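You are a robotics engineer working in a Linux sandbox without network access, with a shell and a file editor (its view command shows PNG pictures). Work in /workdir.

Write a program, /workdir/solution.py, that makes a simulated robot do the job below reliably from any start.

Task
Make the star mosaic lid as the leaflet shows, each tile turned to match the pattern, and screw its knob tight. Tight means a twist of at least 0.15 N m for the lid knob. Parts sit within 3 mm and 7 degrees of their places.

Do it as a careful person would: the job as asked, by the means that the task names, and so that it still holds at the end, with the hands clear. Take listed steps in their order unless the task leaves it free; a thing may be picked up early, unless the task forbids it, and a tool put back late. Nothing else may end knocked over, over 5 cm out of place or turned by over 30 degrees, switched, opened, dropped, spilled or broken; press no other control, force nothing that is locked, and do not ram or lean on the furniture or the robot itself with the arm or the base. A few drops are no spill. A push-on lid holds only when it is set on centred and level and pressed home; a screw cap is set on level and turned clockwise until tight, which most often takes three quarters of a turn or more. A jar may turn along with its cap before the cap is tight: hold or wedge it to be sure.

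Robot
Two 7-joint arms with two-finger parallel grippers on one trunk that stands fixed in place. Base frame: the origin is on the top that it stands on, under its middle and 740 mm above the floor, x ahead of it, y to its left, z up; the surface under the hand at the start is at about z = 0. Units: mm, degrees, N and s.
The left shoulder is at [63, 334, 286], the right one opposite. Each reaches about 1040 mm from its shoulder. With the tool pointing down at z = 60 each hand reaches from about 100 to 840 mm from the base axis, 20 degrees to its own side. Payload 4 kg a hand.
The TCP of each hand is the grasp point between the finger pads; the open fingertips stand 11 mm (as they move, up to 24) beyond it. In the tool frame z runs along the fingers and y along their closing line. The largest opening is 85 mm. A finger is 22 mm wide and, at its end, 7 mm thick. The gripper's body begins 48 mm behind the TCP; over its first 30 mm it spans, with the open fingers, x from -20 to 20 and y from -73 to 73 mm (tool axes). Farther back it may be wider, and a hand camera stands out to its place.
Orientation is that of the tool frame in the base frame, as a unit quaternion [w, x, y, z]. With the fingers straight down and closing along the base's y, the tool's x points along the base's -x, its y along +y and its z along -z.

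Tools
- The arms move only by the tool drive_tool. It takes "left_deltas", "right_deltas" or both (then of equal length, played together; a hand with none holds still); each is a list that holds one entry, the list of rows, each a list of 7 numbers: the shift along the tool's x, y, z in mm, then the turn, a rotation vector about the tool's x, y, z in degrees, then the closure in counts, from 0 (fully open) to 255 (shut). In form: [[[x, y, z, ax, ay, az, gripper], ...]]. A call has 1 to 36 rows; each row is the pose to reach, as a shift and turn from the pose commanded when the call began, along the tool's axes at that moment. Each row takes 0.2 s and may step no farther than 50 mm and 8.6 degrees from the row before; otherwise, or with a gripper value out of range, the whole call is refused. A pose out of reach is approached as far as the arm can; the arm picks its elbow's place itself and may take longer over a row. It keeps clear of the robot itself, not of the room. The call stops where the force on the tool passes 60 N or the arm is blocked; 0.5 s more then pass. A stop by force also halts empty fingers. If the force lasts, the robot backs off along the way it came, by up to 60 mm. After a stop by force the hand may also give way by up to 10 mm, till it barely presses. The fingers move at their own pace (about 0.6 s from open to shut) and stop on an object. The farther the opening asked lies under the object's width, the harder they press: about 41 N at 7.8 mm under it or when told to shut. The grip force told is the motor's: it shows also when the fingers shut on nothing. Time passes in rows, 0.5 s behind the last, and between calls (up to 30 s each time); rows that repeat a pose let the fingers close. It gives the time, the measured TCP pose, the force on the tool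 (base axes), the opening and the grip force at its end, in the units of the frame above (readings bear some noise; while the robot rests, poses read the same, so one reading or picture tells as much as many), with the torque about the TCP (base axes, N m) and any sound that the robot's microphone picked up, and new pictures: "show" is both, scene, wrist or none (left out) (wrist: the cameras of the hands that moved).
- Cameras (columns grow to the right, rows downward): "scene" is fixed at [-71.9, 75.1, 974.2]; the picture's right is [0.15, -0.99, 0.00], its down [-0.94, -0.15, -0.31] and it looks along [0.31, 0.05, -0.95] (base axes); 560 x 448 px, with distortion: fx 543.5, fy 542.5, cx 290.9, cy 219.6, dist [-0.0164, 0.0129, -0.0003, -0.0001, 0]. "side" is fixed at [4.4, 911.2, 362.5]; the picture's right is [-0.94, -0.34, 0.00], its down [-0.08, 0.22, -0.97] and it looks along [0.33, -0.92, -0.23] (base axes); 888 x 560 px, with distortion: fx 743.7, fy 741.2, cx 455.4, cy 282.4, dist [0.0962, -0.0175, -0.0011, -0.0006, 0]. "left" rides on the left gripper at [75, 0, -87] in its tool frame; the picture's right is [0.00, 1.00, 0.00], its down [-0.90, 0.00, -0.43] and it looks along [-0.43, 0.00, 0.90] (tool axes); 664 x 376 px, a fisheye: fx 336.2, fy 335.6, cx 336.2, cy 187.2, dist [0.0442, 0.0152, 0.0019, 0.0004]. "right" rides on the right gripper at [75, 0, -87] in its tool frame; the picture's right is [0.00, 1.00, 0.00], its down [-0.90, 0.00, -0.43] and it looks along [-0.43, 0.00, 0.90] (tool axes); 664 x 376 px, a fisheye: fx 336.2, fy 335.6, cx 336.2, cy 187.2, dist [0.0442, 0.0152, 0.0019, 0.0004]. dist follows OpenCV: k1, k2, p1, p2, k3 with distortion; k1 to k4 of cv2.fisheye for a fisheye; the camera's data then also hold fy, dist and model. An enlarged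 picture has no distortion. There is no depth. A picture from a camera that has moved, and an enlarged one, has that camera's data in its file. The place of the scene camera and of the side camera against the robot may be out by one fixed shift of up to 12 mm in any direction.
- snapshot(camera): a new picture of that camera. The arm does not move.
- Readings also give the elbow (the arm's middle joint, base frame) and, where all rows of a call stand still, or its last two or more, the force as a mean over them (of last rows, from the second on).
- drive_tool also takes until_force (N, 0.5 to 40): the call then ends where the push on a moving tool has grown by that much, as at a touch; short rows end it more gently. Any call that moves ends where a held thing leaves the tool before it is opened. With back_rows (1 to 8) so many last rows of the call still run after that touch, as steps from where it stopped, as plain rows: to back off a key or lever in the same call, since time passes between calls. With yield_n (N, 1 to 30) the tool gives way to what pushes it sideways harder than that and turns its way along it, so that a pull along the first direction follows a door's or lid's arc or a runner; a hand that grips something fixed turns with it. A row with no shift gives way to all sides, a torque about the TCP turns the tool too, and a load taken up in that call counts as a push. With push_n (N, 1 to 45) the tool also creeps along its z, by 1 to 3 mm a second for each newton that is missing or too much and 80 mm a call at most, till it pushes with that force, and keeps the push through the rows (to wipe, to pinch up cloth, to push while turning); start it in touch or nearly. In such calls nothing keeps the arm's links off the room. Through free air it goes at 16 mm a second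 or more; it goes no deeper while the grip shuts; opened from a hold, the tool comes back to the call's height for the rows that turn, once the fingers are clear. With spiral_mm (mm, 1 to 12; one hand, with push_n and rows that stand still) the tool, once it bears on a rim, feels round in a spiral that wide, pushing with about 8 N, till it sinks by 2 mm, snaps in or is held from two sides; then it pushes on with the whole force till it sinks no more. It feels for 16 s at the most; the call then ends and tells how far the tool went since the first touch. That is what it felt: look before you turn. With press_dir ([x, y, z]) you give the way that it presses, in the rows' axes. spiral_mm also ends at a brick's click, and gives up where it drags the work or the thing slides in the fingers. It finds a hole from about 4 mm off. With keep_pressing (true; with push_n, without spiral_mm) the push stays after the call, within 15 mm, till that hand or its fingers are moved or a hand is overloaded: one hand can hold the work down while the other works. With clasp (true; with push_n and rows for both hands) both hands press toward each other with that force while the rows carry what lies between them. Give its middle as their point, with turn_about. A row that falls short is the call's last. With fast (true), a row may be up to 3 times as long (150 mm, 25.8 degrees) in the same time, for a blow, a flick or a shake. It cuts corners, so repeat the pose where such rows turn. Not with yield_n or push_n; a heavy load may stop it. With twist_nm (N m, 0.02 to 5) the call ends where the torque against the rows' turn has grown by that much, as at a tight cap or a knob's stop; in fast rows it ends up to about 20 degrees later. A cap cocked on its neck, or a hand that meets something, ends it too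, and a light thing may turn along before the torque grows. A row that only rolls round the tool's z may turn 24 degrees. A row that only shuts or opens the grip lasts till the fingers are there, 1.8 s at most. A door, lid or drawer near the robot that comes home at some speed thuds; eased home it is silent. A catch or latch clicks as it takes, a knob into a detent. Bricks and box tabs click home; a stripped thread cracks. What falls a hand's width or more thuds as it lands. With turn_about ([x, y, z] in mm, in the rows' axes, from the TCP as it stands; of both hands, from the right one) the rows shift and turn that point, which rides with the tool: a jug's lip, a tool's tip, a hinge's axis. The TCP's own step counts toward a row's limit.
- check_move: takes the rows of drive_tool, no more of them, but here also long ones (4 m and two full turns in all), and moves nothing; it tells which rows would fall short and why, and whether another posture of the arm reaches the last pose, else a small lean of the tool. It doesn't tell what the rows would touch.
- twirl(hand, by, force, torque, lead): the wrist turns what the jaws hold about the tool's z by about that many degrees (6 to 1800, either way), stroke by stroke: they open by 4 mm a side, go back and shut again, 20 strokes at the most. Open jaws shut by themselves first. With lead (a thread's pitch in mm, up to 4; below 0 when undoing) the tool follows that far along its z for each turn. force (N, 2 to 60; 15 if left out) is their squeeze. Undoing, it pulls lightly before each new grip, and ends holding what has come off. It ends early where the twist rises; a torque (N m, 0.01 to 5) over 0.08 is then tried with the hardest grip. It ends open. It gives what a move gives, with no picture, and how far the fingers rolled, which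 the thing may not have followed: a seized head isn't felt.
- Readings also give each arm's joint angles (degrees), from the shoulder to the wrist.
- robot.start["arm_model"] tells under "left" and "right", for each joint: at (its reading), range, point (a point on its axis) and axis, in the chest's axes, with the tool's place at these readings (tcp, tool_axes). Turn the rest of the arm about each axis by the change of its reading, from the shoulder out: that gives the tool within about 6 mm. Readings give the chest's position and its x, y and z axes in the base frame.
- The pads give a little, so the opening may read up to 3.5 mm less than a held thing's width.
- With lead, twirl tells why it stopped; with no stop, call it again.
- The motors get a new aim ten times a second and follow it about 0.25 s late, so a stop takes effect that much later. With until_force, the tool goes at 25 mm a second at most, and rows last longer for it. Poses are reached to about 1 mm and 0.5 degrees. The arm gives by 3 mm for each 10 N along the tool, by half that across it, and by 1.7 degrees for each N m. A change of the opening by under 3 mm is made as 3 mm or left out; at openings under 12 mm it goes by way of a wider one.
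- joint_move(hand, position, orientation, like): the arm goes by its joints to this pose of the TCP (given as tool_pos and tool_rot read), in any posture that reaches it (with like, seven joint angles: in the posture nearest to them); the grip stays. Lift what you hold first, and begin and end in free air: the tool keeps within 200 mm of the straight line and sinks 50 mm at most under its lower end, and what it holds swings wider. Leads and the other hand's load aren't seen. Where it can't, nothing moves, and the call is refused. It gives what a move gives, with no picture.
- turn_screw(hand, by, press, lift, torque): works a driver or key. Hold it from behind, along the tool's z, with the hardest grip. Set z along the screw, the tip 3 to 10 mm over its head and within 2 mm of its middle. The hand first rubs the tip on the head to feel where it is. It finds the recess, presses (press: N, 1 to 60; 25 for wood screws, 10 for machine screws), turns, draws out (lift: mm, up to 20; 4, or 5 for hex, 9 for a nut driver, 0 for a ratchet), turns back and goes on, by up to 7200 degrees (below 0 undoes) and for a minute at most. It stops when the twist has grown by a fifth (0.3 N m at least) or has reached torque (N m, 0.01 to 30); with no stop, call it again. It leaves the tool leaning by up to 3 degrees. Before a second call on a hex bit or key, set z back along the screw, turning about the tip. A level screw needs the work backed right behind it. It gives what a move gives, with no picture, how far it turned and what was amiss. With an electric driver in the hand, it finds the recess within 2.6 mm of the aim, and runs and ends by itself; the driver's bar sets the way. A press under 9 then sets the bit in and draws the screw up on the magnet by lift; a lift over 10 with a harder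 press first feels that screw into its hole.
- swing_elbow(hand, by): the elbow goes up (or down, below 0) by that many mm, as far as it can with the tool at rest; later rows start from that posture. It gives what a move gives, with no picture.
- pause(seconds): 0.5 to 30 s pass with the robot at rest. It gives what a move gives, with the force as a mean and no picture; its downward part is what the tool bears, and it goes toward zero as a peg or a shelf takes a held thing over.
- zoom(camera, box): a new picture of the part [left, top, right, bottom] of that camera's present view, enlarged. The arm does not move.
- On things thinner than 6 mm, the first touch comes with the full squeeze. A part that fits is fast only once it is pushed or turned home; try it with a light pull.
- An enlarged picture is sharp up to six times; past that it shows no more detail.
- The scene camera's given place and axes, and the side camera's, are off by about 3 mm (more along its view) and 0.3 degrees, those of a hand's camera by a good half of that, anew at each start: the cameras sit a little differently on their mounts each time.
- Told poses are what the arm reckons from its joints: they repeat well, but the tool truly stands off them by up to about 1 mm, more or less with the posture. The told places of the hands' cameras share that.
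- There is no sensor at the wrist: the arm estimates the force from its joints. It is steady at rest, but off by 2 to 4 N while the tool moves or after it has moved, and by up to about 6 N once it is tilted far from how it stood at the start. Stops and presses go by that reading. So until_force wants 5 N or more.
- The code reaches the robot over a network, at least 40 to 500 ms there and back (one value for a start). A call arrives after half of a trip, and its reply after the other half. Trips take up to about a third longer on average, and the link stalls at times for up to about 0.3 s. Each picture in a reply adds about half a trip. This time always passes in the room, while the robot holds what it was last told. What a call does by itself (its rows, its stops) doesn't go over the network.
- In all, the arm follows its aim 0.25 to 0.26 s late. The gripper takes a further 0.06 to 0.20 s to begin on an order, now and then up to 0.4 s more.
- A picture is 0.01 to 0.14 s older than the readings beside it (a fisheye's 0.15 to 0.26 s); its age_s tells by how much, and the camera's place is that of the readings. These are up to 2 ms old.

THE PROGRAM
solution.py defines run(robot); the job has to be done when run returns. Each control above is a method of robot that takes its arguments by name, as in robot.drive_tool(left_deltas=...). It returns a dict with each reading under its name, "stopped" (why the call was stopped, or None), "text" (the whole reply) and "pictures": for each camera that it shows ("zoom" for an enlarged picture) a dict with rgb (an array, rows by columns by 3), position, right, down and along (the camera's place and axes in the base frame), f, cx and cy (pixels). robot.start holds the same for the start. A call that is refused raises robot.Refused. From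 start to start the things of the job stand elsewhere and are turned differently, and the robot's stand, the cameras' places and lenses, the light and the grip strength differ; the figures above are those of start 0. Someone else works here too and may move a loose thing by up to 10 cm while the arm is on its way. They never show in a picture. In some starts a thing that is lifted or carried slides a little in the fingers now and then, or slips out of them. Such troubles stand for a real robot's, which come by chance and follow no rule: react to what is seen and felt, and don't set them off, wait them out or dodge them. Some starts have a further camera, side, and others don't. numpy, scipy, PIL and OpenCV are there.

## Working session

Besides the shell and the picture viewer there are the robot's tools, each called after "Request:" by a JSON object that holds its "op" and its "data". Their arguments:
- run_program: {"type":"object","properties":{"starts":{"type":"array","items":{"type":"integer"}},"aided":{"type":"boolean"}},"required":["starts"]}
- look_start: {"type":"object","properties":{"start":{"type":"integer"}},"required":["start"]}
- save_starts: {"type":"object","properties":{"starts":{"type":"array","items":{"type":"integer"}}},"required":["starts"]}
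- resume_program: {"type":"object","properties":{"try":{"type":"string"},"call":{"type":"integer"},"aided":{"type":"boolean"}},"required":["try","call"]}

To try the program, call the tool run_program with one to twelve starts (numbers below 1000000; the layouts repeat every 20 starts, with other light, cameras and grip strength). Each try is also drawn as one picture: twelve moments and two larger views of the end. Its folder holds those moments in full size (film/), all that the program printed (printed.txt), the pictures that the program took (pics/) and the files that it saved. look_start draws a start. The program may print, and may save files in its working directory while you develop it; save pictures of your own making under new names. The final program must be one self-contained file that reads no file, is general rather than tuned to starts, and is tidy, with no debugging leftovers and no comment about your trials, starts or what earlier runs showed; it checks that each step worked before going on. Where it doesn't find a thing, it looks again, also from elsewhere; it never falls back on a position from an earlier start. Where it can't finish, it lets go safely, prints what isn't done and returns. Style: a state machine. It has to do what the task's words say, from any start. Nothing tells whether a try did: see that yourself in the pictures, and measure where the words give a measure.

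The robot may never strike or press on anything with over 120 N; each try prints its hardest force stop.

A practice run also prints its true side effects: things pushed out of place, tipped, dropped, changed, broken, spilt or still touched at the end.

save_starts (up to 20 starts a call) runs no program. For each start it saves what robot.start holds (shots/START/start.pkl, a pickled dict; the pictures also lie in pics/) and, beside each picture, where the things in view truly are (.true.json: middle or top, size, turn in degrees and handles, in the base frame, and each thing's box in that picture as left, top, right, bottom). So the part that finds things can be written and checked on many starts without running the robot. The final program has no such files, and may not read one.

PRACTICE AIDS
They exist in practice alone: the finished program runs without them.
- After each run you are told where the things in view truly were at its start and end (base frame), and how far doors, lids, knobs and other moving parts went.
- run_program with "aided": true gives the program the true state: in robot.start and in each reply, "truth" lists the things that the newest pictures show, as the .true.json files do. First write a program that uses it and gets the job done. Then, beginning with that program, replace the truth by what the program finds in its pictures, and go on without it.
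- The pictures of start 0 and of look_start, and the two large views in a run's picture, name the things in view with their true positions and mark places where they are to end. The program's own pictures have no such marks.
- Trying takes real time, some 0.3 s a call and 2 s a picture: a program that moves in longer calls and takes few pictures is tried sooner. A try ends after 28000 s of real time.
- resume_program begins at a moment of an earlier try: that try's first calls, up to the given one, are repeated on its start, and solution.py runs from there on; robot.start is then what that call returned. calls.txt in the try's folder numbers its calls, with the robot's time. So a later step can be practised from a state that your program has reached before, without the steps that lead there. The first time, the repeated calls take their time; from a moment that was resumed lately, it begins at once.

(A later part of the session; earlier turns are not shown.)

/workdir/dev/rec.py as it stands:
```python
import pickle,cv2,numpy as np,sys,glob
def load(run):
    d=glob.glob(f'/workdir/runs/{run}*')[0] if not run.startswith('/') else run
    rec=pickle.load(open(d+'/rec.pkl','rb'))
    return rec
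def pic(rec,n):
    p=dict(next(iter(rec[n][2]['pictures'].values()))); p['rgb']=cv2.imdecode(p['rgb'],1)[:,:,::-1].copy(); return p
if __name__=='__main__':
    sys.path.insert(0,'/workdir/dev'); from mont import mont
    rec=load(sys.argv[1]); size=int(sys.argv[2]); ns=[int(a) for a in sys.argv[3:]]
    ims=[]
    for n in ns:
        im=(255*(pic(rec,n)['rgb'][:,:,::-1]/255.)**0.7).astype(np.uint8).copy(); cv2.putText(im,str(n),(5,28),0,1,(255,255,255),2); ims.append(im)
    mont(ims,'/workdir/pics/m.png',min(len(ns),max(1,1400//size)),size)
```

```bash
cd /workdir && cat src/d_hand.py src/d_rescue.py
```

```text
# ---------------------------------------------------------------- the hands

OPEN = 85.0
SHOULDER = (60.0, 330.0)
FLYING_Z = 175.0
ZOOM_BOX = [170, 10, 500, 340]
TOUCH_FORCE = 9.0


class Slipped(Exception):
    """The held part has left the fingers."""


class Obstructed(Exception):
    """A move that was meant to be free was stopped."""


def tip_length(width):
    """How far the fingertips stand beyond the TCP at this opening."""
    return np.interp(width, (0, 25, 32.5, 38.4, 45.1, 58.5, 72.5, 85.1),
                     (23.9, 23.8, 23.3, 22.6, 21.6, 19.1, 15.4, 10.7))


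def finger_boxes(pose, width):
    return [Box(pose, (-11.5, near, -14), (11.5, near + 7.5, tip_length(width)))
            for near in (width / 2, -width / 2 - 7.5)]


def gripper_skin(width, opening):
    """Points on the fingers as they shut from the opening to the width, and on
    their links, the gripper's body, the camera and the wrist."""
    near, far, links = width / 2 + 1.5, opening / 2 + 7.5, opening / 2 + 32
    blocks = [((-11, near, -14), (11, far, tip_length(width)), 2.5), ((-11, -far, -14), (11, -near, tip_length(width)), 2.5),
              ((-18, -links, -48), (18, links, -10), 8), ((-40, -60, -110), (40, 60, -48), 15),
              ((40, -25, -115), (100, 25, -70), 10), ((-48, -48, -280), (48, 48, -110), 30)]
    return np.concatenate([block_skin(*block)[0] for block in blocks])


class Hand:
    """One arm with its gripper and its camera."""

    def __init__(self, robot, side):
        self.robot, self.side = robot, side
        self.sign = 1 if side == "left" else -1
        self.lid = None         # the lid's pose as this arm reckons it
        self.closure = 0
        self.holds = None       # the width of what the fingers hold
        self.hold = None        # and its pose in the tool's frame
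        self.pose = np.eye(4)
        self.note(robot.start)
        self.mount = inv(self.pose) @ camera_pose(robot.start["pictures"][side])
        self.cast = np.zeros(2)

    def note(self, reply):
        before = self.pose[:3, 3]
        w, x, y, z = reply[f"{self.side}_tool_rot"]
        self.pose = frame(reply[f"{self.side}_tool_pos"], Rotation.from_quat((x, y, z, w)).as_matrix())
        self.width = reply[f"{self.side}_gripper_width"]
        self.wrist = reply[f"{self.side}_joint angles"][6]
        if self.holds and self.width < self.holds - 5:
            self.holds = None
            back = before - self.pose[:3, 3]
            raise Slipped((self.pose @ self.hold)[:3, 3] + back * 55 / max(norm(back), 55))
        return reply

    def drive(self, way, step=45.0, rests=0, **options):
        """Shifts and turns the tool along its own axes, by step mm a row at most,
        and stays for some more rows. Gives why it was stopped, or None."""
        count = min(int(max(norm(way[:3]) / step, norm(way[3:]) / 8.4)) + 1, 36 - rests)
        rows = [[*map(float, np.multiply(way, min(k / count, 1))), self.closure]
                for k in range(1, count + rests + 1)]
        return self.note(self.robot.drive_tool(**{f"{self.side}_deltas": [rows]}, **options))["stopped"]

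    def way_to(self, target):
        return untwist(inv(self.pose) @ target)

    def shift(self, by, step=15.0, **options):
        return self.drive(self.way_to(shifted(self.pose, by)), step, **options)

    def from_shoulder(self, pose):
        """The level way from the shoulder to the wrist, as if this were the left arm."""
        return carry(pose, (0, 0, -280))[:2] * (1, self.sign) - SHOULDER

    def posture(self, pose):
        """Rough joint angles at this pose, with the elbow up and a little outward."""
        ahead, outward = self.from_shoulder(pose)
        bearing = np.degrees(np.arctan2(-outward, ahead))
        return [bearing - 20, 32, -30, 105, 22, 48, wrap(160 - self.sign * yaw_of(pose) - bearing)]

    def ease(self, pose):
        """How far a low pose of the tool lies within the arm's reach."""
        distance = norm(self.from_shoulder(pose))
        return min(distance - 225, 712 - distance)

    def turn_between(self, start, wrist, target):
        """The turn about the vertical from one pose to another that the wrist
        has room for, and about where the wrist then stands."""
        turns = wrap(yaw_of(target) - yaw_of(start)) + np.array([0, -360, 360])
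        wrists = wrist - 0.85 * (self.sign * turns + self.posture(target)[0] - self.posture(start)[0])
        best = np.argmin(np.maximum(abs(wrists), 155))
        return turns[best], wrists[best]

    def is_near(self, target, distance, angle):
        way = self.way_to(target)
        return norm(way[:3]) < distance and norm(way[3:]) < angle

    def move(self, target, step=45.0):
        """Goes straight to the target through free air, or else by way of fly."""
        turn, _ = self.turn_between(self.pose, self.wrist, target)
        halfway = frame((self.pose[:3, 3] + target[:3, 3]) / 2, (level(0, 0, 0, turn / 2) @ self.pose)[:3, :3])
        for pose in (halfway, target) if abs(turn) > 150 else (target,):
            stopped = self.drive(self.way_to(pose), step)
            if stopped:
                raise Obstructed(stopped)
        if not self.is_near(target, 5, 3):
            self.fly(target)

    def rise(self, z, step=15.0):
        if self.pose[2, 3] < z - 1:
            self.shift((0, 0, z - self.pose[2, 3]), step)

    def swing(self, target):
        """Goes to the target by the joints, into a fresh posture. Tells whether the arm found a way."""
        x, y, z, w = Rotation.from_matrix(target[:3, :3]).as_quat().tolist()
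        try:
            self.note(self.robot.joint_move(hand=self.side, position=target[:3, 3].tolist(), orientation=[w, x, y, z],
                                            like=np.clip(self.posture(target), -170, 170).tolist()))
        except self.robot.Refused:
            return False
        return self.is_near(target, 10, 5)

    def fly(self, target, height=FLYING_Z):
        """Swings high over the target, if need be by way of open space, and goes down to it."""
        self.rise(height, 45.0)
        over = shifted(target, (0, 0, max(0, height - target[2, 3])))
        open_space = upright(420, (self.pose[1, 3] + target[1, 3]) / 2, 260, yaw_of(target))
        if self.swing(over) or (self.swing(open_space) and self.swing(over)):
            if not self.is_near(target, 3, 2):
                self.drive(self.way_to(target), 30.0)
        if not self.is_near(target, 5, 3):
            raise Obstructed(f"the {self.side} hand does not get to its aim")

    def go(self, target):
        (self.move if self.is_near(target, 90, 50) else self.fly)(target)

    def align(self, target, tolerance=0.35, tries=4):
        """Works off the small error that a move leaves."""
        for _ in range(tries):
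            way = self.way_to(target)
            if max(norm(way[:2]), abs(way[2]) / 1.7, norm(way[3:5]) / 2, abs(way[5])) < tolerance:
                break
            self.drive(0.8 * way, 2.0, rests=1)

    def feel(self, by, step=1.0, force=TOUCH_FORCE):
        """Shifts the tool slowly until it is there or meets something."""
        return self.shift(by, step, until_force=force)

    def open_to(self, width):
        self.holds = None
        closure = int(np.clip(round(255 * (1 - width / OPEN)), 0, 255))
        if closure != self.closure or abs(self.width - width) > 3:
            self.closure = closure
            self.drive(np.zeros(6), rests=1)

    def take(self, pick, part, width, approach):
        """Comes along the tool's z to the pick and grips the part there.
        Tells whether the fingers hold a thing of that width."""
        self.go(pick @ level(0, 0, -approach))
        if self.feel(pick[:3, 3] - self.pose[:3, 3], 3.0):
            return False
        self.align(pick, 0.45, 2)
        self.open_to(0)
        if -3.5 < self.width - width < 1.5:
            self.holds, self.hold = width, shifted(inv(pick) @ part, self.way_to(pick)[:3] * (1, 0, 1))
        return bool(self.holds)

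    def let_go(self, room, back=0.0):
        """Opens the fingers by some room, and draws them back along the tool's z."""
        self.open_to(self.width + room)
        if back:
            self.drive(np.array([0, 0, -back, 0, 0, 0]), 15.0)

    def blocks(self):
        half = self.width / 2
        return [*finger_boxes(self.pose, self.width),
                Box(self.pose, (-20, half, -48), (20, 75, -10)),
                Box(self.pose, (-20, -75, -48), (20, -half, -10)),
                Box(self.pose, (-38, -75, -80), (38, 75, -48))]

    def look(self, wide=False):
        self.note(self.robot.pause(seconds=0.6))
        if wide:
            picture = self.robot.snapshot(camera=self.side)["pictures"][self.side]
        else:
            picture = self.robot.zoom(camera=self.side, box=ZOOM_BOX)["pictures"]["zoom"]
        return View(picture, self.pose @ self.mount, self.cast, self.blocks())

    def park(self, height=FLYING_Z):
        self.fly(upright(400, self.sign * 520, 290, self.sign * 90), height)


# ---------------------------------------------------------------- grips on fallen parts

LEANS = np.arange(-30, 51, 5)       # the tool's tilts that keep it off the mat; above 0 the camera goes up
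BAR_END = 49.0                      # where on a bar the fingers clear its peg


def lean(angle):
    return twist((0, 0, 0, 0, angle, 0))


def uprightness(kind, pose):
    return abs(pose[2, 2]) if kind is COLLAR else pose[2, 2]


def best_lean(kind, hold):
    """The tool's tilt at which the held part is best set down, and how near to
    upright the part then is. A bar is laid flat."""
    poses = [upright(0, 0, 0) @ lean(angle) @ hold for angle in LEANS]
    merits = [-abs(pose[2, 0]) if kind is BAR else uprightness(kind, pose) for pose in poses]
    best = np.argmax(merits)
    return LEANS[best], merits[best]


def is_held_upright(hold):
    """Whether a bar that is held so can be put in its place."""
    return hold[2, 2] < -0.96 and abs(hold[0, 3]) < 20


def is_held_by_end(hold):
    """Whether a bar that is held so can be handed over."""
    return abs(hold[1, 2]) > 0.96 and abs(hold[0, 0]) > 0.96 and hold[0, 3] < 6 - BAR_END


def squeeze(kind, hold):
    """The width that the fingers meet on a part that lies so between them, and
    the smaller of the two areas that they press on."""
    x, y, z = carry(hold, kind.skin).T
    near = (abs(x) < 13.5) & (z < tip_length(kind.width))
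    if not near.any():
        return 0.0, 0
    padded = y[near & (abs(x) < 11)]
    return np.ptp(y[near]), min((padded > y[near].max() - 0.7).sum(), (padded < y[near].min() + 0.7).sum())


def grip_frames(kind, part):
    """Ways to point the tool at the middle of a part, from about above."""
    if kind is BAR:
        lines = [(0, 1, 0), (0, -1, 0), (0, 0, 1), (0, 0, -1)]
    else:
        lines = circle((0, 0, 0), 1, 4 if kind.symmetry else 24, -45, 315)[0]
    for line in lines:
        y = part[:3, :3] @ line
        other = part[:3, 0 if kind is BAR else 2]
        z = min((other, -other, np.cross(y, other), np.cross(other, y)), key=lambda axis: axis[2])
        for angle in (0, -15, 15, -30, 30):
            pose = frame(kind.middle(part), np.column_stack([np.cross(y, z), y, z])) @ lean(angle)
            if pose[2, 2] < -0.75:
                yield pose


def plan_rescue(kind, part, scene):
    """The grips that are free on a part that lies any way up, the most useful
    first, as (tool pose, width, opening)."""
    options, skins = [], {}
    for centred in grip_frames(kind, part):
        offsets = (0, -16, 16, BAR_END) if kind is BAR else (0, -6, 6, -12, 12) if kind.symmetry else (0, -5, 5)
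        for along, depth in product(offsets, np.arange(-14, 9, 1.5)):
            pick = centred @ level(along, 0, depth - tip_length(kind.width))
            hold = inv(pick) @ part
            width, area = squeeze(kind, hold)
            width = round(width)
            if area < 25 or width > max(kind.width, kind.height) + 1:
                continue
            if kind is BAR:
                use = 3 * is_held_upright(hold) + 2 * is_held_by_end(hold) - abs(hold[2, 0])
            else:
                use = 1.5 * best_lean(kind, hold)[1] - abs(along) / 40
            for room, margin, safety in ((14, 3, 0.8), (12, 1, 0.4), (7, 0, 0)):
                if (width, room) not in skins:
                    skins[width, room] = gripper_skin(width, width + room)
                way = np.r_[skins[width, room], skins[width, room] - (0, 0, 15)]
                if scene.clearance(carry(pick, way), margin).min() > 1.2:
                    merit = use + safety + min(area, 160) / 130 - pick[2, 2] * 1.5
                    options.append((merit, pick, width, width + room))
                    break
    return [option[1:] for option in sorted(options, key=lambda option: -option[0])]
```

```bash
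cd /workdir && cat src/e_job.py; cat dev/wrap.py; cat dev/resume.py
```

```text
# ---------------------------------------------------------------- the plan

CARRY_HEIGHT = STUD_HEIGHT + 7
LOOK_HEIGHT = 75.0
OFFER = (70.0, 115.0, 115.0)    # where a bar is handed over
KNOB_TWIST, KNOB_LEAD, THREAD_LENGTH = 0.25, 1.0, 4.0
ANY_WAY, ACROSS_Y, ACROSS_X = (0, 90, 180, 270), (0, 180), (90, 270)


@dataclass(eq=False)
class Slot:
    """A part's place in the lid's frame, and how the part gets there."""
    name: str
    kind: Kind
    pose: np.ndarray
    yaws: tuple         # the tool's yaws that leave room for the fingers
    depth: float        # how far the fingertips reach down the part
    path: list          # its offsets from its place on the way in; at the last it is let go
    floor: float = 0.0  # the height of what lies under the fingertips there
    push: float = TOUCH_FORCE
    off: np.ndarray = field(default_factory=frame)      # how far from its place it was last seen

    def admits(self, pose, slack=0.0, high=0.0):
        """Whether a part with this pose in the lid's frame is in this place, or has been left near it on purpose."""
        way = self.kind.middle(pose) - self.kind.middle(self.pose)
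        aside = min(norm(way[:2]), norm(way[:2] - self.path[-1][:2]))
        turn = wrap(yaw_of(pose) - yaw_of(self.pose), self.kind.symmetry or 1)
        level_enough = uprightness(self.kind, pose) > np.cos(np.radians(5 + 2 * high))
        return aside < 2.5 + slack and abs(way[2]) < 2 + high and abs(turn) < 5 + 2 * slack and level_enough


def make_plan():
    """The leaflet's steps. The first two bars are fences that guide the tiles;
    the point tiles first leave room for the corner tiles, and each later part
    pushes those before it home."""
    def bar(name, yaw, dx, dy):
        pose = level(0, 0, 0, yaw) @ level(BAR_OUT, BAR_ALONG, 0, 90)
        return Slot(f"{name} bar", BAR, pose, ACROSS_Y if yaw % 180 else ACROSS_X, 8.0,
                    [(dx, dy, 10), (0, 0, 10), (0, 0, 0)], push=15.0)

    def point(name, yaw, path):
        return Slot(f"{name} point tile", POINT, level(0, 0, 0, yaw) @ level(TILE_PITCH, 0, 0),
                    ACROSS_X if yaw % 180 else ACROSS_Y, 7.0, path)

    def corner(name, yaw, yaws, floor, path):
        return Slot(f"{name} corner tile", CORNER, level(0, 0, 0, yaw) @ level(TILE_PITCH, TILE_PITCH, 0),
                    yaws, 3.2, path, floor)

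    return [
        bar("far", 0, 0, 0),
        bar("left", 90, -2, 0),
        Slot("centre tile", CENTRE, level(0, 0, 0), ANY_WAY, 7.0, [(0, 0, 35), (0, 0, 20), (0, 0, 0)]),
        point("far", 0, [(-1.5, -1.6, 17), (0.9, -1.6, 17), (0.9, -1.6, 0)]),
        point("left", 90, [(-1.6, -1.5, 17), (-1.6, 0.9, 17), (-1.6, 0.9, 0)]),
        point("right", 270, [(-0.8, -3, 1), (-0.8, -0.9, 1), (-0.8, -0.9, 0)]),
        point("near", 180, [(-3, -0.8, 1), (-0.9, -0.8, 1), (-0.9, -0.8, 0)]),
        corner("far left", 0, ANY_WAY, BAR.height, [(-1.8, -1.8, 15), (-0.2, -0.2, 15)]),
        corner("far right", 270, ACROSS_Y, CORNER.height,
               [(-1.5, -4, 17), (0.6, -4, 17), (0.6, -4, 4), (0.4, 0, 4)]),
        corner("near left", 90, ACROSS_X, CORNER.height,
               [(-4, -1.5, 17), (-4, 0.6, 17), (-4, 0.6, 4), (0, 0.4, 4)]),
        corner("near right", 180, ANY_WAY, CORNER.height, [(-3.5, -3.5, 4), (0, 0, 4)]),
        bar("right", 270, 0, -2.5),
        bar("near", 180, -2.5, -2.5),
        Slot("collar", COLLAR, level(0, 0, CENTRE.height), ANY_WAY, 7.0, [(0, 0, 21), (0, 0, 10), (0, 0, 0)]),
        Slot("knob", KNOB, level(0, 0, CENTRE.height + COLLAR.height), ANY_WAY, 15.5,
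             [(0, 0, 11), (0, 0, THREAD_LENGTH)]),
    ]


# ---------------------------------------------------------------- the job

class GiveUp(Exception):
    pass


class Job:
    """The state machine: each state is a method that gives the next one."""

    def __init__(self, robot):
        self.robot = robot
        self.left, self.right = Hand(robot, "left"), Hand(robot, "right")
        self.hand = self.right
        self.todo, self.done = make_plan(), []
        self.sightings = {kind: [] for kind in KINDS}
        self.racks = None
        self.tries = Counter()
        self.part = None    # the pose of the loose part that is taken next
        self.spot = None    # where a lost part is looked for
        self.tight = False
        self.trouble = ""

    @property
    def slot(self):
        return self.todo[0]

    @property
    def other(self):
        return self.left if self.hand is self.right else self.right

    def run(self):
        state = self.find_blank
        while state:
            try:
                state = state()
            except Slipped as slip:
                self.spot, state = slip.args[0], self.recover
            except (Obstructed, self.robot.Refused) as trouble:
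                self.trouble, state = f" ({trouble})", self.back_off
            except GiveUp as reason:
                print(f"Stopped: {reason}{self.trouble}")
                state = None
        self.finish()

    def count(self, what, most):
        key = what, self.slot.name if self.todo else "lid"
        self.tries[key] += 1
        if self.tries[key] > most:
            raise GiveUp("{} failed for the {}".format(*key))
        return self.tries[key]

    def use(self, hand):
        if hand is not self.hand:
            self.hand.park(260 if hand.holds else FLYING_Z)
            self.hand = hand
        return hand

    def hand_for(self, point):
        """The hand on the point's side, unless that is too close to its shoulder."""
        near, far = sorted((self.left, self.right), key=lambda hand: -hand.sign * point[1] - 150 * (hand is self.hand))
        return near if near.ease(upright(*point)) > min(20, far.ease(upright(*point))) else far

    # ------------------------------------------------------------ the blank

    def find_blank(self):
        self.count("finding the blank", 3)
        self.hand = self.right
        for hand in (self.left, self.right):
            hand.shift((330 - hand.pose[0, 3], 0, 300 - hand.pose[2, 3]), 45.0)
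            hand.park()
        picture = self.robot.snapshot(camera="scene")["pictures"]["scene"]
        scene = View(picture, camera_pose(picture))
        finds = search(scene, BLANK_COLOURS, 90, LID_Z_GUESS, (400, 0), (280, 350), 0.5, step=2.5)
        places = [pose[:2, 3] for _, pose in finds[:2]] + [(300, y) for y in (0, 150, -150)]
        for x, y in places:
            self.right.fly(upright(x, y, LID_Z_GUESS + 2 * LOOK_HEIGHT))
            finds = search(self.right.look(wide=True), BLANK_COLOURS, 90, LID_Z_GUESS, (x, y), (120, 150), 0.6, 1.5)
            if finds:
                pose = finds[0][1]
                guess = level(*pose[:3, 3], wrap(yaw_of(pose), 90))
                if self.calibrate(self.right, guess) and self.calibrate(self.use(self.left), self.right.lid):
                    return self.survey
                self.use(self.right)
        return self.find_blank

    def calibrate(self, hand, lid):
        """Looks at the blank from three sides and touches it. That gives the
        blank's pose, and the error of the camera's mount and of its colours."""
        sights = []
        for yaw in hand.sign * np.array([180, 90, 0]):
            hand.fly(lid @ upright(0, 0, LOOK_HEIGHT, yaw))
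            view = hand.look()
            seen, edges = max((fit_outline(view, blank_outline, guess, (5, 5, 3, 1, 1, 3), reach=3)
                               for guess in around(lid, (-4, 0, 4), (-4, 0, 4))), key=lambda fit: fit[1])
            if edges < 0.5:
                return False
            sights.append((view.pose, inv(seen) @ view.pose))
        wood = sample(view.rgb, view.project(carry(seen, rectangle(35, 35, 0, 2)[0]))[None])
        hand.cast = np.median(chroma(wood[0]), 0) - BLANK_CHROMA

        hand.move(lid @ upright(-32, 0, LOOK_HEIGHT))
        hand.open_to(0)
        hand.feel((0, 0, 32 - LOOK_HEIGHT), 4.0)
        hand.feel((0, 0, -20), force=6.0)
        height = hand.pose[2, 3] - tip_length(0)
        hand.rise(height + LOOK_HEIGHT)
        hand.open_to(OPEN)
        if abs(height - seen[2, 3]) > 6:
            return False

        def misfit(x):
            pose, error = lid @ twist(x[:6]), twist(x[6:])
            gaps = [untwist(inv(pose) @ told @ error @ inv(camera)) for told, camera in sights]
            return np.r_[(np.array(gaps) / (0.2, 0.2, 0.2, 0.1, 0.1, 0.1)).ravel(), (pose[2, 3] - height) / 0.05,
                         pose[2, :2] / 0.0005, x[6:] / (2, 2, 2, 0.3, 0.3, 0.3)]

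        x = least_squares(misfit, np.zeros(12)).x
        hand.lid, hand.mount = lid @ twist(x[:6]), hand.mount @ twist(x[6:])
        return True

    def lid_outline(self, eye):
        """What shows of the blank and of the bars that stand in it."""
        boxes = self.placed_boxes(np.eye(4))
        curves = [(*blank_outline(eye), boxes)]
        for slot in self.done:
            if slot.kind is BAR:
                points, tangents = (column[::3] for column in BAR.outline(carry(inv(slot.pose), eye)))
                curves.append((carry(slot.pose, points), tangents @ slot.pose[:3, :3].T,
                               self.placed_boxes(np.eye(4), slot)))
        shown = [~np.any([np.zeros(len(points), bool)] + [box.hides(eye, points) for box in others], 0)
                 for points, _, others in curves]
        return join((points[seen], tangents[seen]) for (points, tangents, _), seen in zip(curves, shown))

    def follow_lid(self, view, blocks):
        """The blank has some play in its nest."""
        pose, edges = fit_outline(view, self.lid_outline, self.hand.lid, (1, 1, 0.002, 0.002, 0.002, 1), blocks=blocks)
        if edges > 0.4:
            self.hand.lid = pose

    def placed_boxes(self, lid, but=None):
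        return [slot.kind.box(lid @ slot.pose, 1.5 if but is None else 0) for slot in self.done if slot is not but]

    def mat_z(self):
        return self.hand.lid[2, 3] - BLANK_THICKNESS

    def scene(self, but=None):
        """All that is known to stand on the mat, apart from the part in work and loose ones of the kind named."""
        lid = self.hand.lid
        things = [(NESTED_BLANK, lid), *((RACK, pose) for pose in self.racks),
                  *((slot.kind, lid @ slot.pose @ slot.off) for slot in self.done)]
        for kind in KINDS:
            if kind is not but:
                others = sum(slot.kind is kind for slot in self.todo[1:])
                things += [(kind, pose) for pose in self.sightings[kind][:others]]
        return Scene(things, self.mat_z())

    # ------------------------------------------------------------ loose parts

    def is_on_lid(self, pose):
        return abs(carry(inv(self.hand.lid), pose[:3, 3]))[:2].max() < 70

    def survey(self):
        """Sweeps the mat with both hand cameras and notes what lies there. If
        the next part is not found upright, it is sought lying any way up."""
        round_ = self.count("looking", 7)
        stations = [(self.left, 90, 200), (self.left, -35, 200), (self.right, -35, 0), (self.right, 90, 0),
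                    (self.right, 90, -200), (self.right, -35, -200)]
        finds, views = {slot.kind: [] for slot in self.todo}, []
        for hand, x, y in stations if self.hand is self.left else stations[::-1]:
            self.use(hand).fly(hand.lid @ upright(x, y, 140))
            hand.open_to(OPEN)
            views.append(hand.look(wide=True))
            for kind in finds:
                finds[kind] += search(views[-1], kind.colours, kind.symmetry, self.mat_z() + kind.rest,
                                      hand.pose[:2, 3] + (20, 0), (110, 150), 0.42, 1.5)
        for kind, found in finds.items():
            kept = self.sightings[kind] = []
            for _, pose in sorted(found, key=lambda find: -find[0]):
                if not self.is_on_lid(pose) and all(kind.box(other).distance(pose[:3, 3]) > 10 for other in kept):
                    kept.append(pose)
            del kept[sum(slot.kind is kind for slot in self.todo):]
        if self.racks is None:
            self.racks = list(self.sightings[BAR])
        kind = self.slot.kind
        if self.sightings[kind] and round_ % 3:
            return self.seek
        scene, hunts = self.scene(but=kind), []
        for y in (-200, 0, 200):
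            centre = carry(self.hand.lid, (30, y, 0))[:2]
            near = sorted(views, key=lambda view: norm(view.eye[:2] - centre))[:4]
            hunts.append(Hunt(kind, scene, near).best(centre, (150, 120)))
        pose, score = max(hunts, key=lambda hunt: hunt[1])
        self.spot = kind.middle(pose)
        self.forget(self.spot)
        return self.locate if score > 0.2 else self.survey

    def forget(self, point):
        kind = self.slot.kind
        self.sightings[kind] = [pose for pose in self.sightings[kind] if kind.box(pose).distance(point) > 8]

    def choose_grip(self, part, scene=None):
        """The tool's pose on an upright part that suits both its places, or
        None if the scene leaves no room for the fingers."""
        hand, slot, kind = self.hand, self.slot, self.slot.kind
        reach = kind.height - slot.depth + tip_length(kind.width)
        gripper = gripper_skin(kind.width, kind.width + 16)
        options = []
        for yaw, turn in product(slot.yaws, range(0, 360, kind.symmetry or 15)):
            grip = upright(0, 0, reach, yaw - yaw_of(slot.pose))
            turned = part @ level(0, 0, 0, turn)
            pick = turned @ grip
            at_pick = hand.posture(pick)[6]
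            swing, at_lid = hand.turn_between(pick, at_pick, hand.lid @ slot.pose @ grip)
            camera = carry(pick, (100, 0, 0))
            cost = (10 * max(abs(at_pick), abs(at_lid), 110) + abs(swing)
                    + 50 * max(abs(carry(inv(hand.lid), camera)[0]) - 185, 0)
                    + 100 * max(130 - norm(camera - self.other.pose[:3, 3]), 0))
            if scene is None or scene.clearance(carry(pick, gripper), 1).min() > 0.5:
                options.append((cost, pick, turned))
        return min(options, key=lambda option: option[0])[1:] if options else None

    def seek(self):
        """Takes a close look where a part of the next kind was seen."""
        kind = self.slot.kind
        if not self.sightings[kind]:
            return self.survey
        self.count("seeking", 25)
        sighting = self.sightings[kind].pop(0)
        hand = self.hand if self.other.holds else self.use(self.hand_for(sighting[:3, 3]))
        pick, _ = self.choose_grip(sighting)
        above = frame(sighting[:3, 3] + (0, 0, LOOK_HEIGHT + BLANK_THICKNESS), pick[:3, :3])
        hand.fly(above, 300) if self.other.holds else hand.go(above)
        hand.open_to(kind.width + 16)
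        view = hand.look()
        finds = search(view, kind.colours, kind.symmetry, sighting[2, 3], sighting[:2, 3], (45, 45), 0.42)
        finds = [pose for _, pose in finds if not self.is_on_lid(pose)]
        for pose in sorted(finds, key=lambda pose: norm(pose[:3, 3] - sighting[:3, 3]))[:2]:
< truncated lines 308-446 >
...     if self.other.holds:
            return self.hand_over
        return self.carry_on() if hand.holds else self.survey

    def recover(self):
        """After a slip: both hands make way for the search."""
        self.count("holding", 6)
        if self.hand.holds:
            self.other.let_go(18, back=60)
        if not self.other.is_near(upright(400, self.other.sign * 520, 290), 50, 360):
            self.other.park(260)
        return self.carry_on() if self.hand.holds else self.locate

    def locate(self):
        """Looks from all round the spot for a part that may lie any way up."""
        self.count("locating", 14)
        slot, kind = self.slot, self.slot.kind
        hand = self.use(self.hand_for(self.spot))
        hand.rise(hand.lid[2, 3] + LOOK_HEIGHT)
        hand.open_to(OPEN)
        views, yaw = [], yaw_of(hand.pose)
        for turn in (0, 90, 180, 270):
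            with suppress(Obstructed):
                hand.fly(upright(*self.spot[:2], hand.lid[2, 3] + 115, yaw + turn) @ level(-10, 0, 0))
                views.append(hand.look(wide=True))
        if len(views) < 2:
            return self.survey
        self.part, score = Hunt(kind, self.scene(), views).best(self.spot[:2], (100, 100))
        if score < 0.3:
            return self.survey
        way, self.spot = norm(kind.middle(self.part) - self.spot), kind.middle(self.part)
        if way > 60:
            return self.locate
        in_lid = inv(hand.lid) @ self.part
        if slot.admits(in_lid, 1.5, 6) and self.tries["pressing", slot.name] < 2:
            return self.screw_again if kind is KNOB else self.press
        stands = uprightness(kind, self.part) > 0.98 and abs(self.spot[2] - kind.height / 2 - self.mat_z() - kind.rest) < 3
        if stands and not self.is_on_lid(self.part) and self.tries["locating", slot.name] % 3:
            self.sightings[kind].insert(0, level(*self.spot[:2], self.mat_z() + kind.rest, yaw_of(self.part)))
            return self.seek
        return self.rescue

    def press(self):
        """Presses a part that is about in its place home, with the shut fingers."""
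        hand, slot, kind = self.hand, self.slot, self.slot.kind
        self.count("pressing", 2)
        beside_stud = 11.0 * (norm(slot.pose[:2, 3]) < 1)
        hand.go(hand.lid @ slot.pose @ upright(0, beside_stud, STUD_HEIGHT + 32 - slot.pose[2, 3]))
        hand.open_to(0)
        hand.feel((0, 0, slot.pose[2, 3] + kind.height - STUD_HEIGHT - 14), force=slot.push + 5)
        return self.check

    def screw_again(self):
        hand = self.hand
        self.count("pressing", 2)
        hand.open_to(KNOB.width + 16)
        pick, knob = self.choose_grip(level(*hand.lid[:2, 3], self.part[2, 3]))
        return self.screw if hand.take(pick, knob, KNOB.width, 40) else self.check

    def rescue(self):
        """Takes a part that lies awry or hemmed in, by whatever grip is free."""
        attempt = self.count("picking up", 8)
        kind = self.slot.kind
        hand = self.use(self.hand_for(kind.middle(self.part)))
        options = [option for option in plan_rescue(kind, self.part, self.scene()) if hand.ease(option[0]) > 0]
        if options:
            pick, width, opening = options[min(self.tries["missing", self.slot.name] ** 2, len(options) - 1)]
            hand.rise(hand.lid[2, 3] + LOOK_HEIGHT)
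            hand.go(shifted(pick @ level(0, 0, -25), (0, 0, 45)))
            hand.open_to(opening)
            if hand.take(pick, self.part, width, 25):
                return self.carry_on()
            hand.open_to(opening)
        self.count("missing", 5)
        self.spot = kind.middle(self.part)
        return self.locate

    def carry_on(self):
        """The state that suits the way in which the part is held."""
        hold = self.hand.hold
        if self.slot.kind is BAR and is_held_upright(hold):
            return self.bring
        return self.hand_over if self.slot.kind is BAR and is_held_by_end(hold) else self.set_down

    def set_down(self):
        """Puts the held part on a free spot of the mat, as near to upright as it will go."""
        attempt = self.count("setting down", 8)
        hand, kind, scene = self.hand, self.slot.kind, self.scene()
        angle, _ = best_lean(kind, hand.hold)
        part, gripper = carry(hand.hold, kind.skin[:400]), gripper_skin(hand.width, hand.width + 14)
        options = []
        for x, y, yaw in product(range(-40, 101, 20), range(-260, 141, 15), range(0, 360, 45)):
            pose = hand.lid @ upright(x, y, 0, yaw) @ lean(angle) @ frame(-kind.middle(hand.hold))
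            pose = shifted(pose, (0, 0, self.mat_z() - carry(pose, part)[:, 2].min()))
            crowding = sum(scene.clearance(carry(pose, part), margin).min() < -1 for margin in (8, 16, 24))
            bumps = scene.clearance(carry(pose, gripper), 5).min() < carry(pose, gripper)[:, 2].min() - self.mat_z() - 1
            turn, wrist = hand.turn_between(hand.pose, hand.wrist, pose)
            cost = (300 * crowding + 1000 * bumps + 20 * max(60 - hand.ease(pose), 0) + 500 * max(-pose[0, 2] - 0.1, 0)
                    + norm(pose[:3, 3] - hand.pose[:3, 3]) + abs(turn) / 3 + 2 * max(abs(wrist) - 120, 0))
            options.append((cost, pose))
        options.sort(key=lambda option: option[0])
        _, target = options[10 * self.tries["moving", self.slot.name]]
        lift = BLANK_THICKNESS + CARRY_HEIGHT
        hand.rise(hand.pose[2, 3] + self.mat_z() + lift - carry(hand.pose, part)[:, 2].min())
        hand.move(shifted(target, (0, 0, lift)), 25.0)
        if not hand.feel((0, 0, 8 - lift), 3.0):
            hand.feel((0, 0, -14), force=7.0)
        self.spot = kind.middle(hand.pose @ hand.hold)
        hand.let_go(14, back=30)
        return self.locate

    def hand_over(self):
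        """Turns a bar that is held on its side upright, and offers it to the other hand."""
        self.count("handing over", 5)
        giver = self.use(self.other if self.other.holds else self.hand)
        y, z = np.array([0, 0, np.sign(giver.hold[1, 2])]), np.array([0, -giver.sign, 0])
        offer = giver.lid @ frame(OFFER, np.column_stack([np.cross(y, z), y, z]))
        giver.fly(offer @ frame((0, 0, -giver.hold[2, 3])), 250)
        giver.note(self.robot.pause(seconds=0.5))
        bar = giver.pose @ giver.hold
        self.sightings[BAR].insert(0, level(*bar[:3, 3], yaw_of(bar)))
        self.hand = self.other
        return self.seek

    def finish(self):
        """Lets go of what is still held, clears the hands away and tells what is not done."""
        self.tries.clear()
        for hand in (self.hand, self.other):
            with suppress(Slipped, Obstructed, self.robot.Refused):
                if hand.holds:
                    self.hand = hand
                    self.set_down()
            with suppress(Slipped, Obstructed, self.robot.Refused):
                hand.park()
        missing = [slot.name for slot in self.todo] or ([] if self.tight else ["knob's tightening"])
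        if missing:
            print("Not done:", ", ".join(missing))


def run(robot):
    Job(robot).run()


# ================= development wrapper =================
import pickle as _pk, time as _time, traceback as _tb
np.set_printoptions(precision=2, suppress=True, linewidth=200)
class _Spy:
    def __init__(s, robot):
        s._r = robot; s.start = robot.start; s.Refused = robot.Refused; s.n = 0; s.pic = 0; s.rec = []
        s.rec.append(('start', {}, s._strip(robot.start)))
    def _strip(s, o):
        d = dict(o); d['pictures'] = {}
        for k, p in (o.get('pictures') or {}).items():
            q = dict(p); q['rgb'] = cv2.imencode('.png', np.ascontiguousarray(p['rgb'][:, :, ::-1]), [cv2.IMWRITE_PNG_COMPRESSION, 1])[1]; d['pictures'][k] = q
        return d
    def __getattr__(s, name):
        f = getattr(s._r, name)
        def call(**kw):
            try: o = f(**kw)
            except s.Refused as e:
                _log(f'  REFUSED {name} {e}'); raise
            s.n += 1
            s.rec.append((name, kw, s._strip(o)))
            side = 'left' if 'left_deltas' in kw or kw.get('hand') == 'left' else 'right'
            if name == 'drive_tool':
                rows = kw[side + '_deltas'][0]
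                opts = {k: v for k, v in kw.items() if 'deltas' not in k}
                _log(f"  #{s.n} t={o['clock']} {side[0]} n={len(rows)} d={np.round(rows[-1], 1).tolist()} {opts or ''} -> p={o[side + '_tool_pos']} F={o[side + '_wrist_force']} w={o[side + '_gripper_width']} j={np.round(o[side + '_joint angles']).astype(int).tolist()}" + (f" STOP {o['stopped']}" if o['stopped'] else '') + (f" SOUND {o['sound']}" if o.get('sound') else ''))
                if 'spiral_mm' in kw: _log('  TEXT ' + ' | '.join(l for l in o['text'].split('\n') if not l.startswith(('left_', 'right_', 'chest', 'clock', 'truth')))[:600])
            elif name == 'joint_move': _log(f"  #{s.n} t={o['clock']} {side[0]} JOINT -> p={o[side + '_tool_pos']} j={np.round(o[side + '_joint angles']).astype(int).tolist()} like={np.round(kw.get('like', 0)).astype(int).tolist()} {o['stopped'] or ''}")
            elif name in ('zoom', 'snapshot'): _log(f'  #{s.n} {name} {kw.get("camera")}')
            elif name != 'pause': _log(f"  #{s.n} {name} {kw} -> " + ' | '.join(l for l in o['text'].split('\n') if not l.startswith(('left' if side == 'right' else 'right', 'chest'))))
            extra = {k for k in set(o) - _KEYS - set(s.start) if not any(w in k for w in ('allow', 'mean force', 'times;', 'stopped in'))}
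            if extra: _log(f'  KEYS { {k: o[k] for k in extra} }')
            return o
        return call
_KEYS = {'truth', 'taken'}
_lines = []
def _log(t): _lines.append(t)
_job = [None]
def _rel(pose):
    j = _job[0]
    return untwist(inv(j.hand.lid) @ pose) if j is not None and j.hand.lid is not None else untwist(pose)
_fit_part = fit_part
def fit_part(view, kind, guesses, *a, **k):
    r = _fit_part(view, kind, guesses, *a, **k)
    _log(f'  fit {kind.name} n={len(guesses)} lid:{_rel(r[0])} vs guess:{untwist(inv(guesses[len(guesses) // 2]) @ r[0])} e={r[1]:.2f} c={r[2]:.2f}')
    return r
_search = search
def search(view, colours, *a, **k):
    r = _search(view, colours, *a, **k)
    name = [q.name for q in KINDS if q.colours is colours]
    if r: _log(f'  search {name} ' + ' '.join(f'{m:.2f}@{_rel(p)[[0, 1, 5]].round().astype(int).tolist()}' for m, p in r[:6]))
    return r
_snaps = []
_RESUME = None
def _snap(s):
    return _pk.loads(_pk.dumps(dict(hands={h.side: dict(lid=h.lid, mount=h.mount, cast=h.cast, closure=h.closure, holds=h.holds) for h in (s.left, s.right)}, side=s.hand.side, k=len(s.done),
        sightings={q.name: list(v) for q, v in s.sightings.items()}, attrs={a: v for a, v in vars(s).items() if a not in ('robot', 'left', 'right', 'hand', 'todo', 'done', 'sightings', 'tries') and isinstance(v, (np.ndarray, float, int, bool, type(None), dict))})))
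def _restore(s, st):
    for h in (s.left, s.right): vars(h).update(st['hands'][h.side])
    s.hand = getattr(s, st['side']); s.done, s.todo = s.todo[:st['k']], s.todo[st['k']:]
    for q in KINDS: s.sightings[q] = st['sightings'][q.name]
    vars(s).update(st['attrs'])
def _trace(name):
    f = getattr(Job, name)
    def g(self, *a, **k):
        if not a and not k: _snaps.append((self.robot.n, name, _snap(self)))
        _log(f'{name.upper()} {self.todo[0].name if self.todo else ""}')
        try: return f(self, *a, **k)
        except BaseException as e:
            _log(f'  RAISED {type(e).__name__} {e}'); raise
    g.__name__ = name
    setattr(Job, name, g)
for _n in 'find_blank survey seek grasp recover bring insert release check screw inspect finish press set_aside mend locate'.split():
    if hasattr(Job, _n): _trace(_n)
_cal = Job.calibrate
def _calibrate(self, hand, lid):
    r = _cal(self, hand, lid)
    _log(f'  calibrated {hand.side} {r}' + (f' lid={untwist(hand.lid)} E={untwist(hand.mount)} cast={hand.cast}' if r else ''))
    return r
Job.calibrate = _calibrate
_fo = fit_outline
def fit_outline(view, outline, guess, *a, **k):
    r = _fo(view, outline, guess, *a, **k)
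    if getattr(outline, '__name__', '') == 'lid_outline': _log(f'  lid moved {untwist(inv(guess) @ r[0])} e={r[1]:.2f}')
    return r
_looks = []
_look = Hand.look
def _look2(h, *a, **k):
    v = _look(h, *a, **k); j = _job[0]
    _looks.append(dict(n=j.robot.n, state=_snaps[-1][1].upper() if _snaps else '', side=h.side, pose=h.pose, width=h.width, lid=h.lid, cam=h.pose @ h.mount, cast=h.cast, k=len(j.done), hold=j.hold, part=j.part))
    return v
Hand.look = _look2
def run(robot, save=True):
    spy = _Spy(robot); t = _time.time()
    try:
        if _RESUME:
            for side in ('left', 'right'): spy.start.setdefault('pictures', {}).setdefault(side, dict(position=[0, 0, 0], right=[1, 0, 0], down=[0, 1, 0], along=[0, 0, 1]))
        j = _job[0] = Job(spy)
        if _RESUME:
            spy.n = _RESUME[0]; spy.rec += [('skip', {}, {'pictures': {}})] * spy.n
            _restore(j, _RESUME[2]); j.find_blank = getattr(j, _RESUME[1])
        j.run()
    except Exception:
        _log(_tb.format_exc()); print(_tb.format_exc()[-600:])
    finally:
        if save:
            open('log.txt', 'w').write('\n'.join(_lines) + '\n')
            _pk.dump(spy.rec, open('rec.pkl', 'wb')); _pk.dump(_snaps, open('snaps.pkl', 'wb')); _pk.dump(_looks, open('looks.pkl', 'wb'))
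        print('calls', spy.n, 'real', round(_time.time() - t), {k: v for k, v in _job[0].tries.items() if v > 1})
"""usage: resume.py RUN CALL -- finds the last state boundary at or before CALL and appends the job's state to solution.py"""
import sys,glob,pickle,base64,zlib,subprocess
sys.path.insert(0,'/workdir/dev')
from rec import load
run,call=sys.argv[1],int(sys.argv[2]); d=glob.glob(f'/workdir/runs/{run}*')[0]
try: snaps=pickle.load(open(d+'/snaps.pkl','rb'))
except FileNotFoundError:
    from replay import *
    m=module(d+'/solution.py'); rb=Fake(load(d)); job=m.Job(rb); m._job[0]=job; snaps=[]
    def hook(name):
        f=getattr(m.Job,name)
        def g(s,*a,**k):
            snaps.append((rb.n,name,dict(hands={h.side:dict(lid=h.lid,mount=h.mount,cast=h.cast,closure=h.closure,holds=h.holds) for h in (s.left,s.right)},side=s.hand.side,k=len(s.done),
              sightings={q.name:list(v) for q,v in s.sightings.items()},attrs=dict(part=s.part,hold=s.hold))))
            if rb.n>call: raise Done('ok')
            return f(s,*a,**k)
        setattr(m.Job,name,g)
    for n in 'survey seek grasp bring insert release check screw'.split(): hook(n)
    try: job.run()
    except Done as e: pass
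n,name,st=[s for s in snaps if s[0]<=call][-1]
if len(sys.argv)>3: name=sys.argv[3]
subprocess.run('/workdir/build.sh')
open('/workdir/solution.py','a').write(f"\n_RESUME = _pk.loads(__import__('base64').b64decode({base64.b64encode(pickle.dumps((n,name,st)))!r}))\n")
print('resume at call',n,name,st['k'])
```

```bash
cd /workdir && sed -n 300,452p src/e_job.py
```

```text
        pick, _ = self.choose_grip(sighting)
        above = frame(sighting[:3, 3] + (0, 0, LOOK_HEIGHT + BLANK_THICKNESS), pick[:3, :3])
        hand.fly(above, 300) if self.other.holds else hand.go(above)
        hand.open_to(kind.width + 16)
        view = hand.look()
        finds = search(view, kind.colours, kind.symmetry, sighting[2, 3], sighting[:2, 3], (45, 45), 0.42)
        finds = [pose for _, pose in finds if not self.is_on_lid(pose)]
        for pose in sorted(finds, key=lambda pose: norm(pose[:3, 3] - sighting[:3, 3]))[:2]:
            pose, edges, colours = polish(view, kind, pose)
            if edges > 0.55 and colours > 0.75 and abs(pose[2, 3] - sighting[2, 3]) < 3:
                self.part = level(*pose[:2, 3], sighting[2, 3], yaw_of(pose))
                self.forget(kind.middle(self.part))
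                if norm(pose[:2, 3] - hand.pose[:2, 3]) < 12:
                    return self.grasp
                self.sightings[kind].insert(0, self.part)
                return self.seek
        return self.hand_over if self.other.holds else self.survey

    def grasp(self):
        """Takes an upright part, from the mat, its rack or the other hand."""
        hand, kind = self.hand, self.slot.kind
        self.count("grasping", 8)
        grip = self.choose_grip(self.part, self.scene())
        if grip is None:
            return self.rescue
        top = hand.pose[2, 3]
        if not hand.take(*grip, kind.width, self.slot.depth + 30):
            hand.open_to(kind.width + 16)
            hand.rise(top)
            return self.hand_over if self.other.holds else self.survey
        if self.other.holds:
            self.other.note(self.robot.pause(seconds=0.5))
            self.other.let_go(18, back=60)
            self.other.park(260)
        return self.bring

    # ------------------------------------------------------------ placing

    def tool_at(self, offset):
        """The tool's pose with the held part at this offset from its place,
        raised if the fingertips would touch what lies under them."""
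        lid, slot = self.hand.lid, self.slot
        pose = shifted(slot.pose, offset) @ inv(self.hand.hold)
        lowest = min(box.corners()[:, 2].min() for box in finger_boxes(pose, slot.kind.width))
        return lid @ shifted(pose, (0, 0, max(0, slot.floor + 0.8 - lowest)))

    def bring(self):
        """Carries the part over its place, and sees how it sits in the fingers."""
        hand, slot, kind = self.hand, self.slot, self.slot.kind
        self.count("placing", 14)
        hover = self.tool_at((*slot.path[0][:2], CARRY_HEIGHT + kind.hangs - slot.pose[2, 3]))
        hand.rise(hover[2, 3])
        hand.move(hover, 25.0)
        view = hand.look()
        view.blocks = finger_boxes(hand.pose, hand.width + 1) + view.blocks[2:]
        hand.hold = inv(hand.pose) @ fit_held(view, kind, hand.pose, hand.hold)
        self.follow_lid(view, [kind.box(hand.pose @ hand.hold, 1.5)])
        return self.insert if hand.hold[2, 2] < -0.95 else self.set_down

    def insert(self):
        """Leads the part along its path, feeling its way. Further tries aim a little aside."""
        hand, slot = self.hand, self.slot
        attempt = self.tries["placing", slot.name]
        aside = carry(level(0, 0, 0, 90 * attempt), (0.9 * (attempt > 2), 0, 0))
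        stops = [self.tool_at(offset + aside) for offset in slot.path]
        hand.align(shifted(stops[0], (0, 0, max(0, hand.pose[2, 3] - stops[0][2, 3]))), 0.8, 3)
        if hand.feel(stops[0][:3, 3] - hand.pose[:3, 3], 2.0):
            return self.bring if attempt % 4 else self.set_down
        hand.align(stops[0])
        for start, end in zip(stops, stops[1:]):
            by = end[:3, 3] - start[:3, 3]
            if end is stops[-1] and by[2] < -0.5:
                hand.feel(by - (0, 0, 1 + 0.3 * slot.push), force=slot.push)
            elif norm(by) > 0.1 and hand.feel(by) and by[2] < -0.5:
                break
        if slot.kind not in (POINT, CORNER) and hand.pose[2, 3] - stops[-1][2, 3] > 1.5:
            down = hand.way_to(shifted(hand.pose, (0, 0, -1)))[:3]
            hand.drive(np.zeros(6), rests=3, push_n=slot.push, spiral_mm=2 + (attempt > 1), press_dir=down.tolist())
        if hand.pose[2, 3] - stops[-1][2, 3] > 1.5 and attempt % 6:
            return self.bring
        if slot.kind is KNOB:
            return self.screw
        hand.let_go(7)
        return self.check

    def screw(self):
        """Turns the knob down until the twist stops it, and again until it turns no farther."""
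        hand = self.hand
        hand.holds = None
        for _ in range(8):
            reply = hand.note(self.robot.twirl(hand=hand.side, by=640, force=20, torque=KNOB_TWIST, lead=KNOB_LEAD))
            self.tight = bool(reply["stopped"]) and reply["fingers rolled"] < 60
            hand.open_to(KNOB.width + 12)
            if self.tight:
                break
            hand.align(frame(self.tool_at((0, 0, 0))[:3, 3], hand.pose[:3, :3]), 0.6, 2)
        return self.check

    def is_placed(self, view, slot):
        """Whether the view shows the part in its place; notes how far off it is."""
        place, kind = self.hand.lid @ slot.pose, slot.kind
        steps = (-3.3, -1.6, 0, 1.6, 3.3)
        quick = [[place @ slot.off]] if slot in self.done else []
        for guesses in [*quick, around(place, steps, steps)]:
            pose, edges, colours = fit_part(view, kind, guesses, (2,) * 6, self.placed_boxes(self.hand.lid, slot))
            if edges > 0.5 and colours > 0.8 and slot.admits(inv(self.hand.lid) @ pose):
                slot.off = inv(place) @ pose
                return True
        return False

    def check(self):
        """Looks, from more sides if in doubt, whether the new part and all before it are in place."""
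        hand, slot = self.hand, self.slot
        self.count("checking", 10)
        hand.rise(hand.lid[2, 3] + LOOK_HEIGHT)
        hand.open_to(OPEN)
        covered = (CENTRE, COLLAR) if slot.kind is KNOB else ()
        doubted = [slot] + [earlier for earlier in self.done if earlier.kind not in covered]
        yaw = yaw_of(inv(hand.lid) @ hand.pose)
        for turn in (0, 120, 240):
            hand.go(hand.lid @ upright(0, 0, LOOK_HEIGHT + 10, yaw + turn))
            view = hand.look()
            self.follow_lid(view, [slot.kind.box(hand.lid @ slot.pose, 3)])
            view.blocks.append(Box(hand.lid, (-2.5, -2.5, 0), (2.5, 2.5, STUD_HEIGHT * (slot.kind is not KNOB))))
            doubted = [each for each in doubted if not self.is_placed(view, each)]
            if not doubted:
                break
        if slot not in doubted:
            self.done.append(self.todo.pop(0))
            if doubted:
                self.done.remove(doubted[0])
                self.todo.insert(0, doubted[0])
        if doubted:
            self.spot = self.slot.kind.middle(hand.lid @ self.slot.pose)
            return self.locate
        return self.seek if self.todo else None

    # ------------------------------------------------------------ troubles

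    def back_off(self):
        """After a move that was stopped or refused."""
        self.count("moving", 5)
        hand = self.hand
        hand.rise(hand.pose[2, 3] + 30)
        if hand.lid is None or self.other.lid is None:
            return self.find_blank
        if self.other.holds:
            return self.hand_over
        return self.carry_on() if hand.holds else self.survey

    def recover(self):
        """After a slip: both hands make way for the search."""
        self.count("holding", 6)
```

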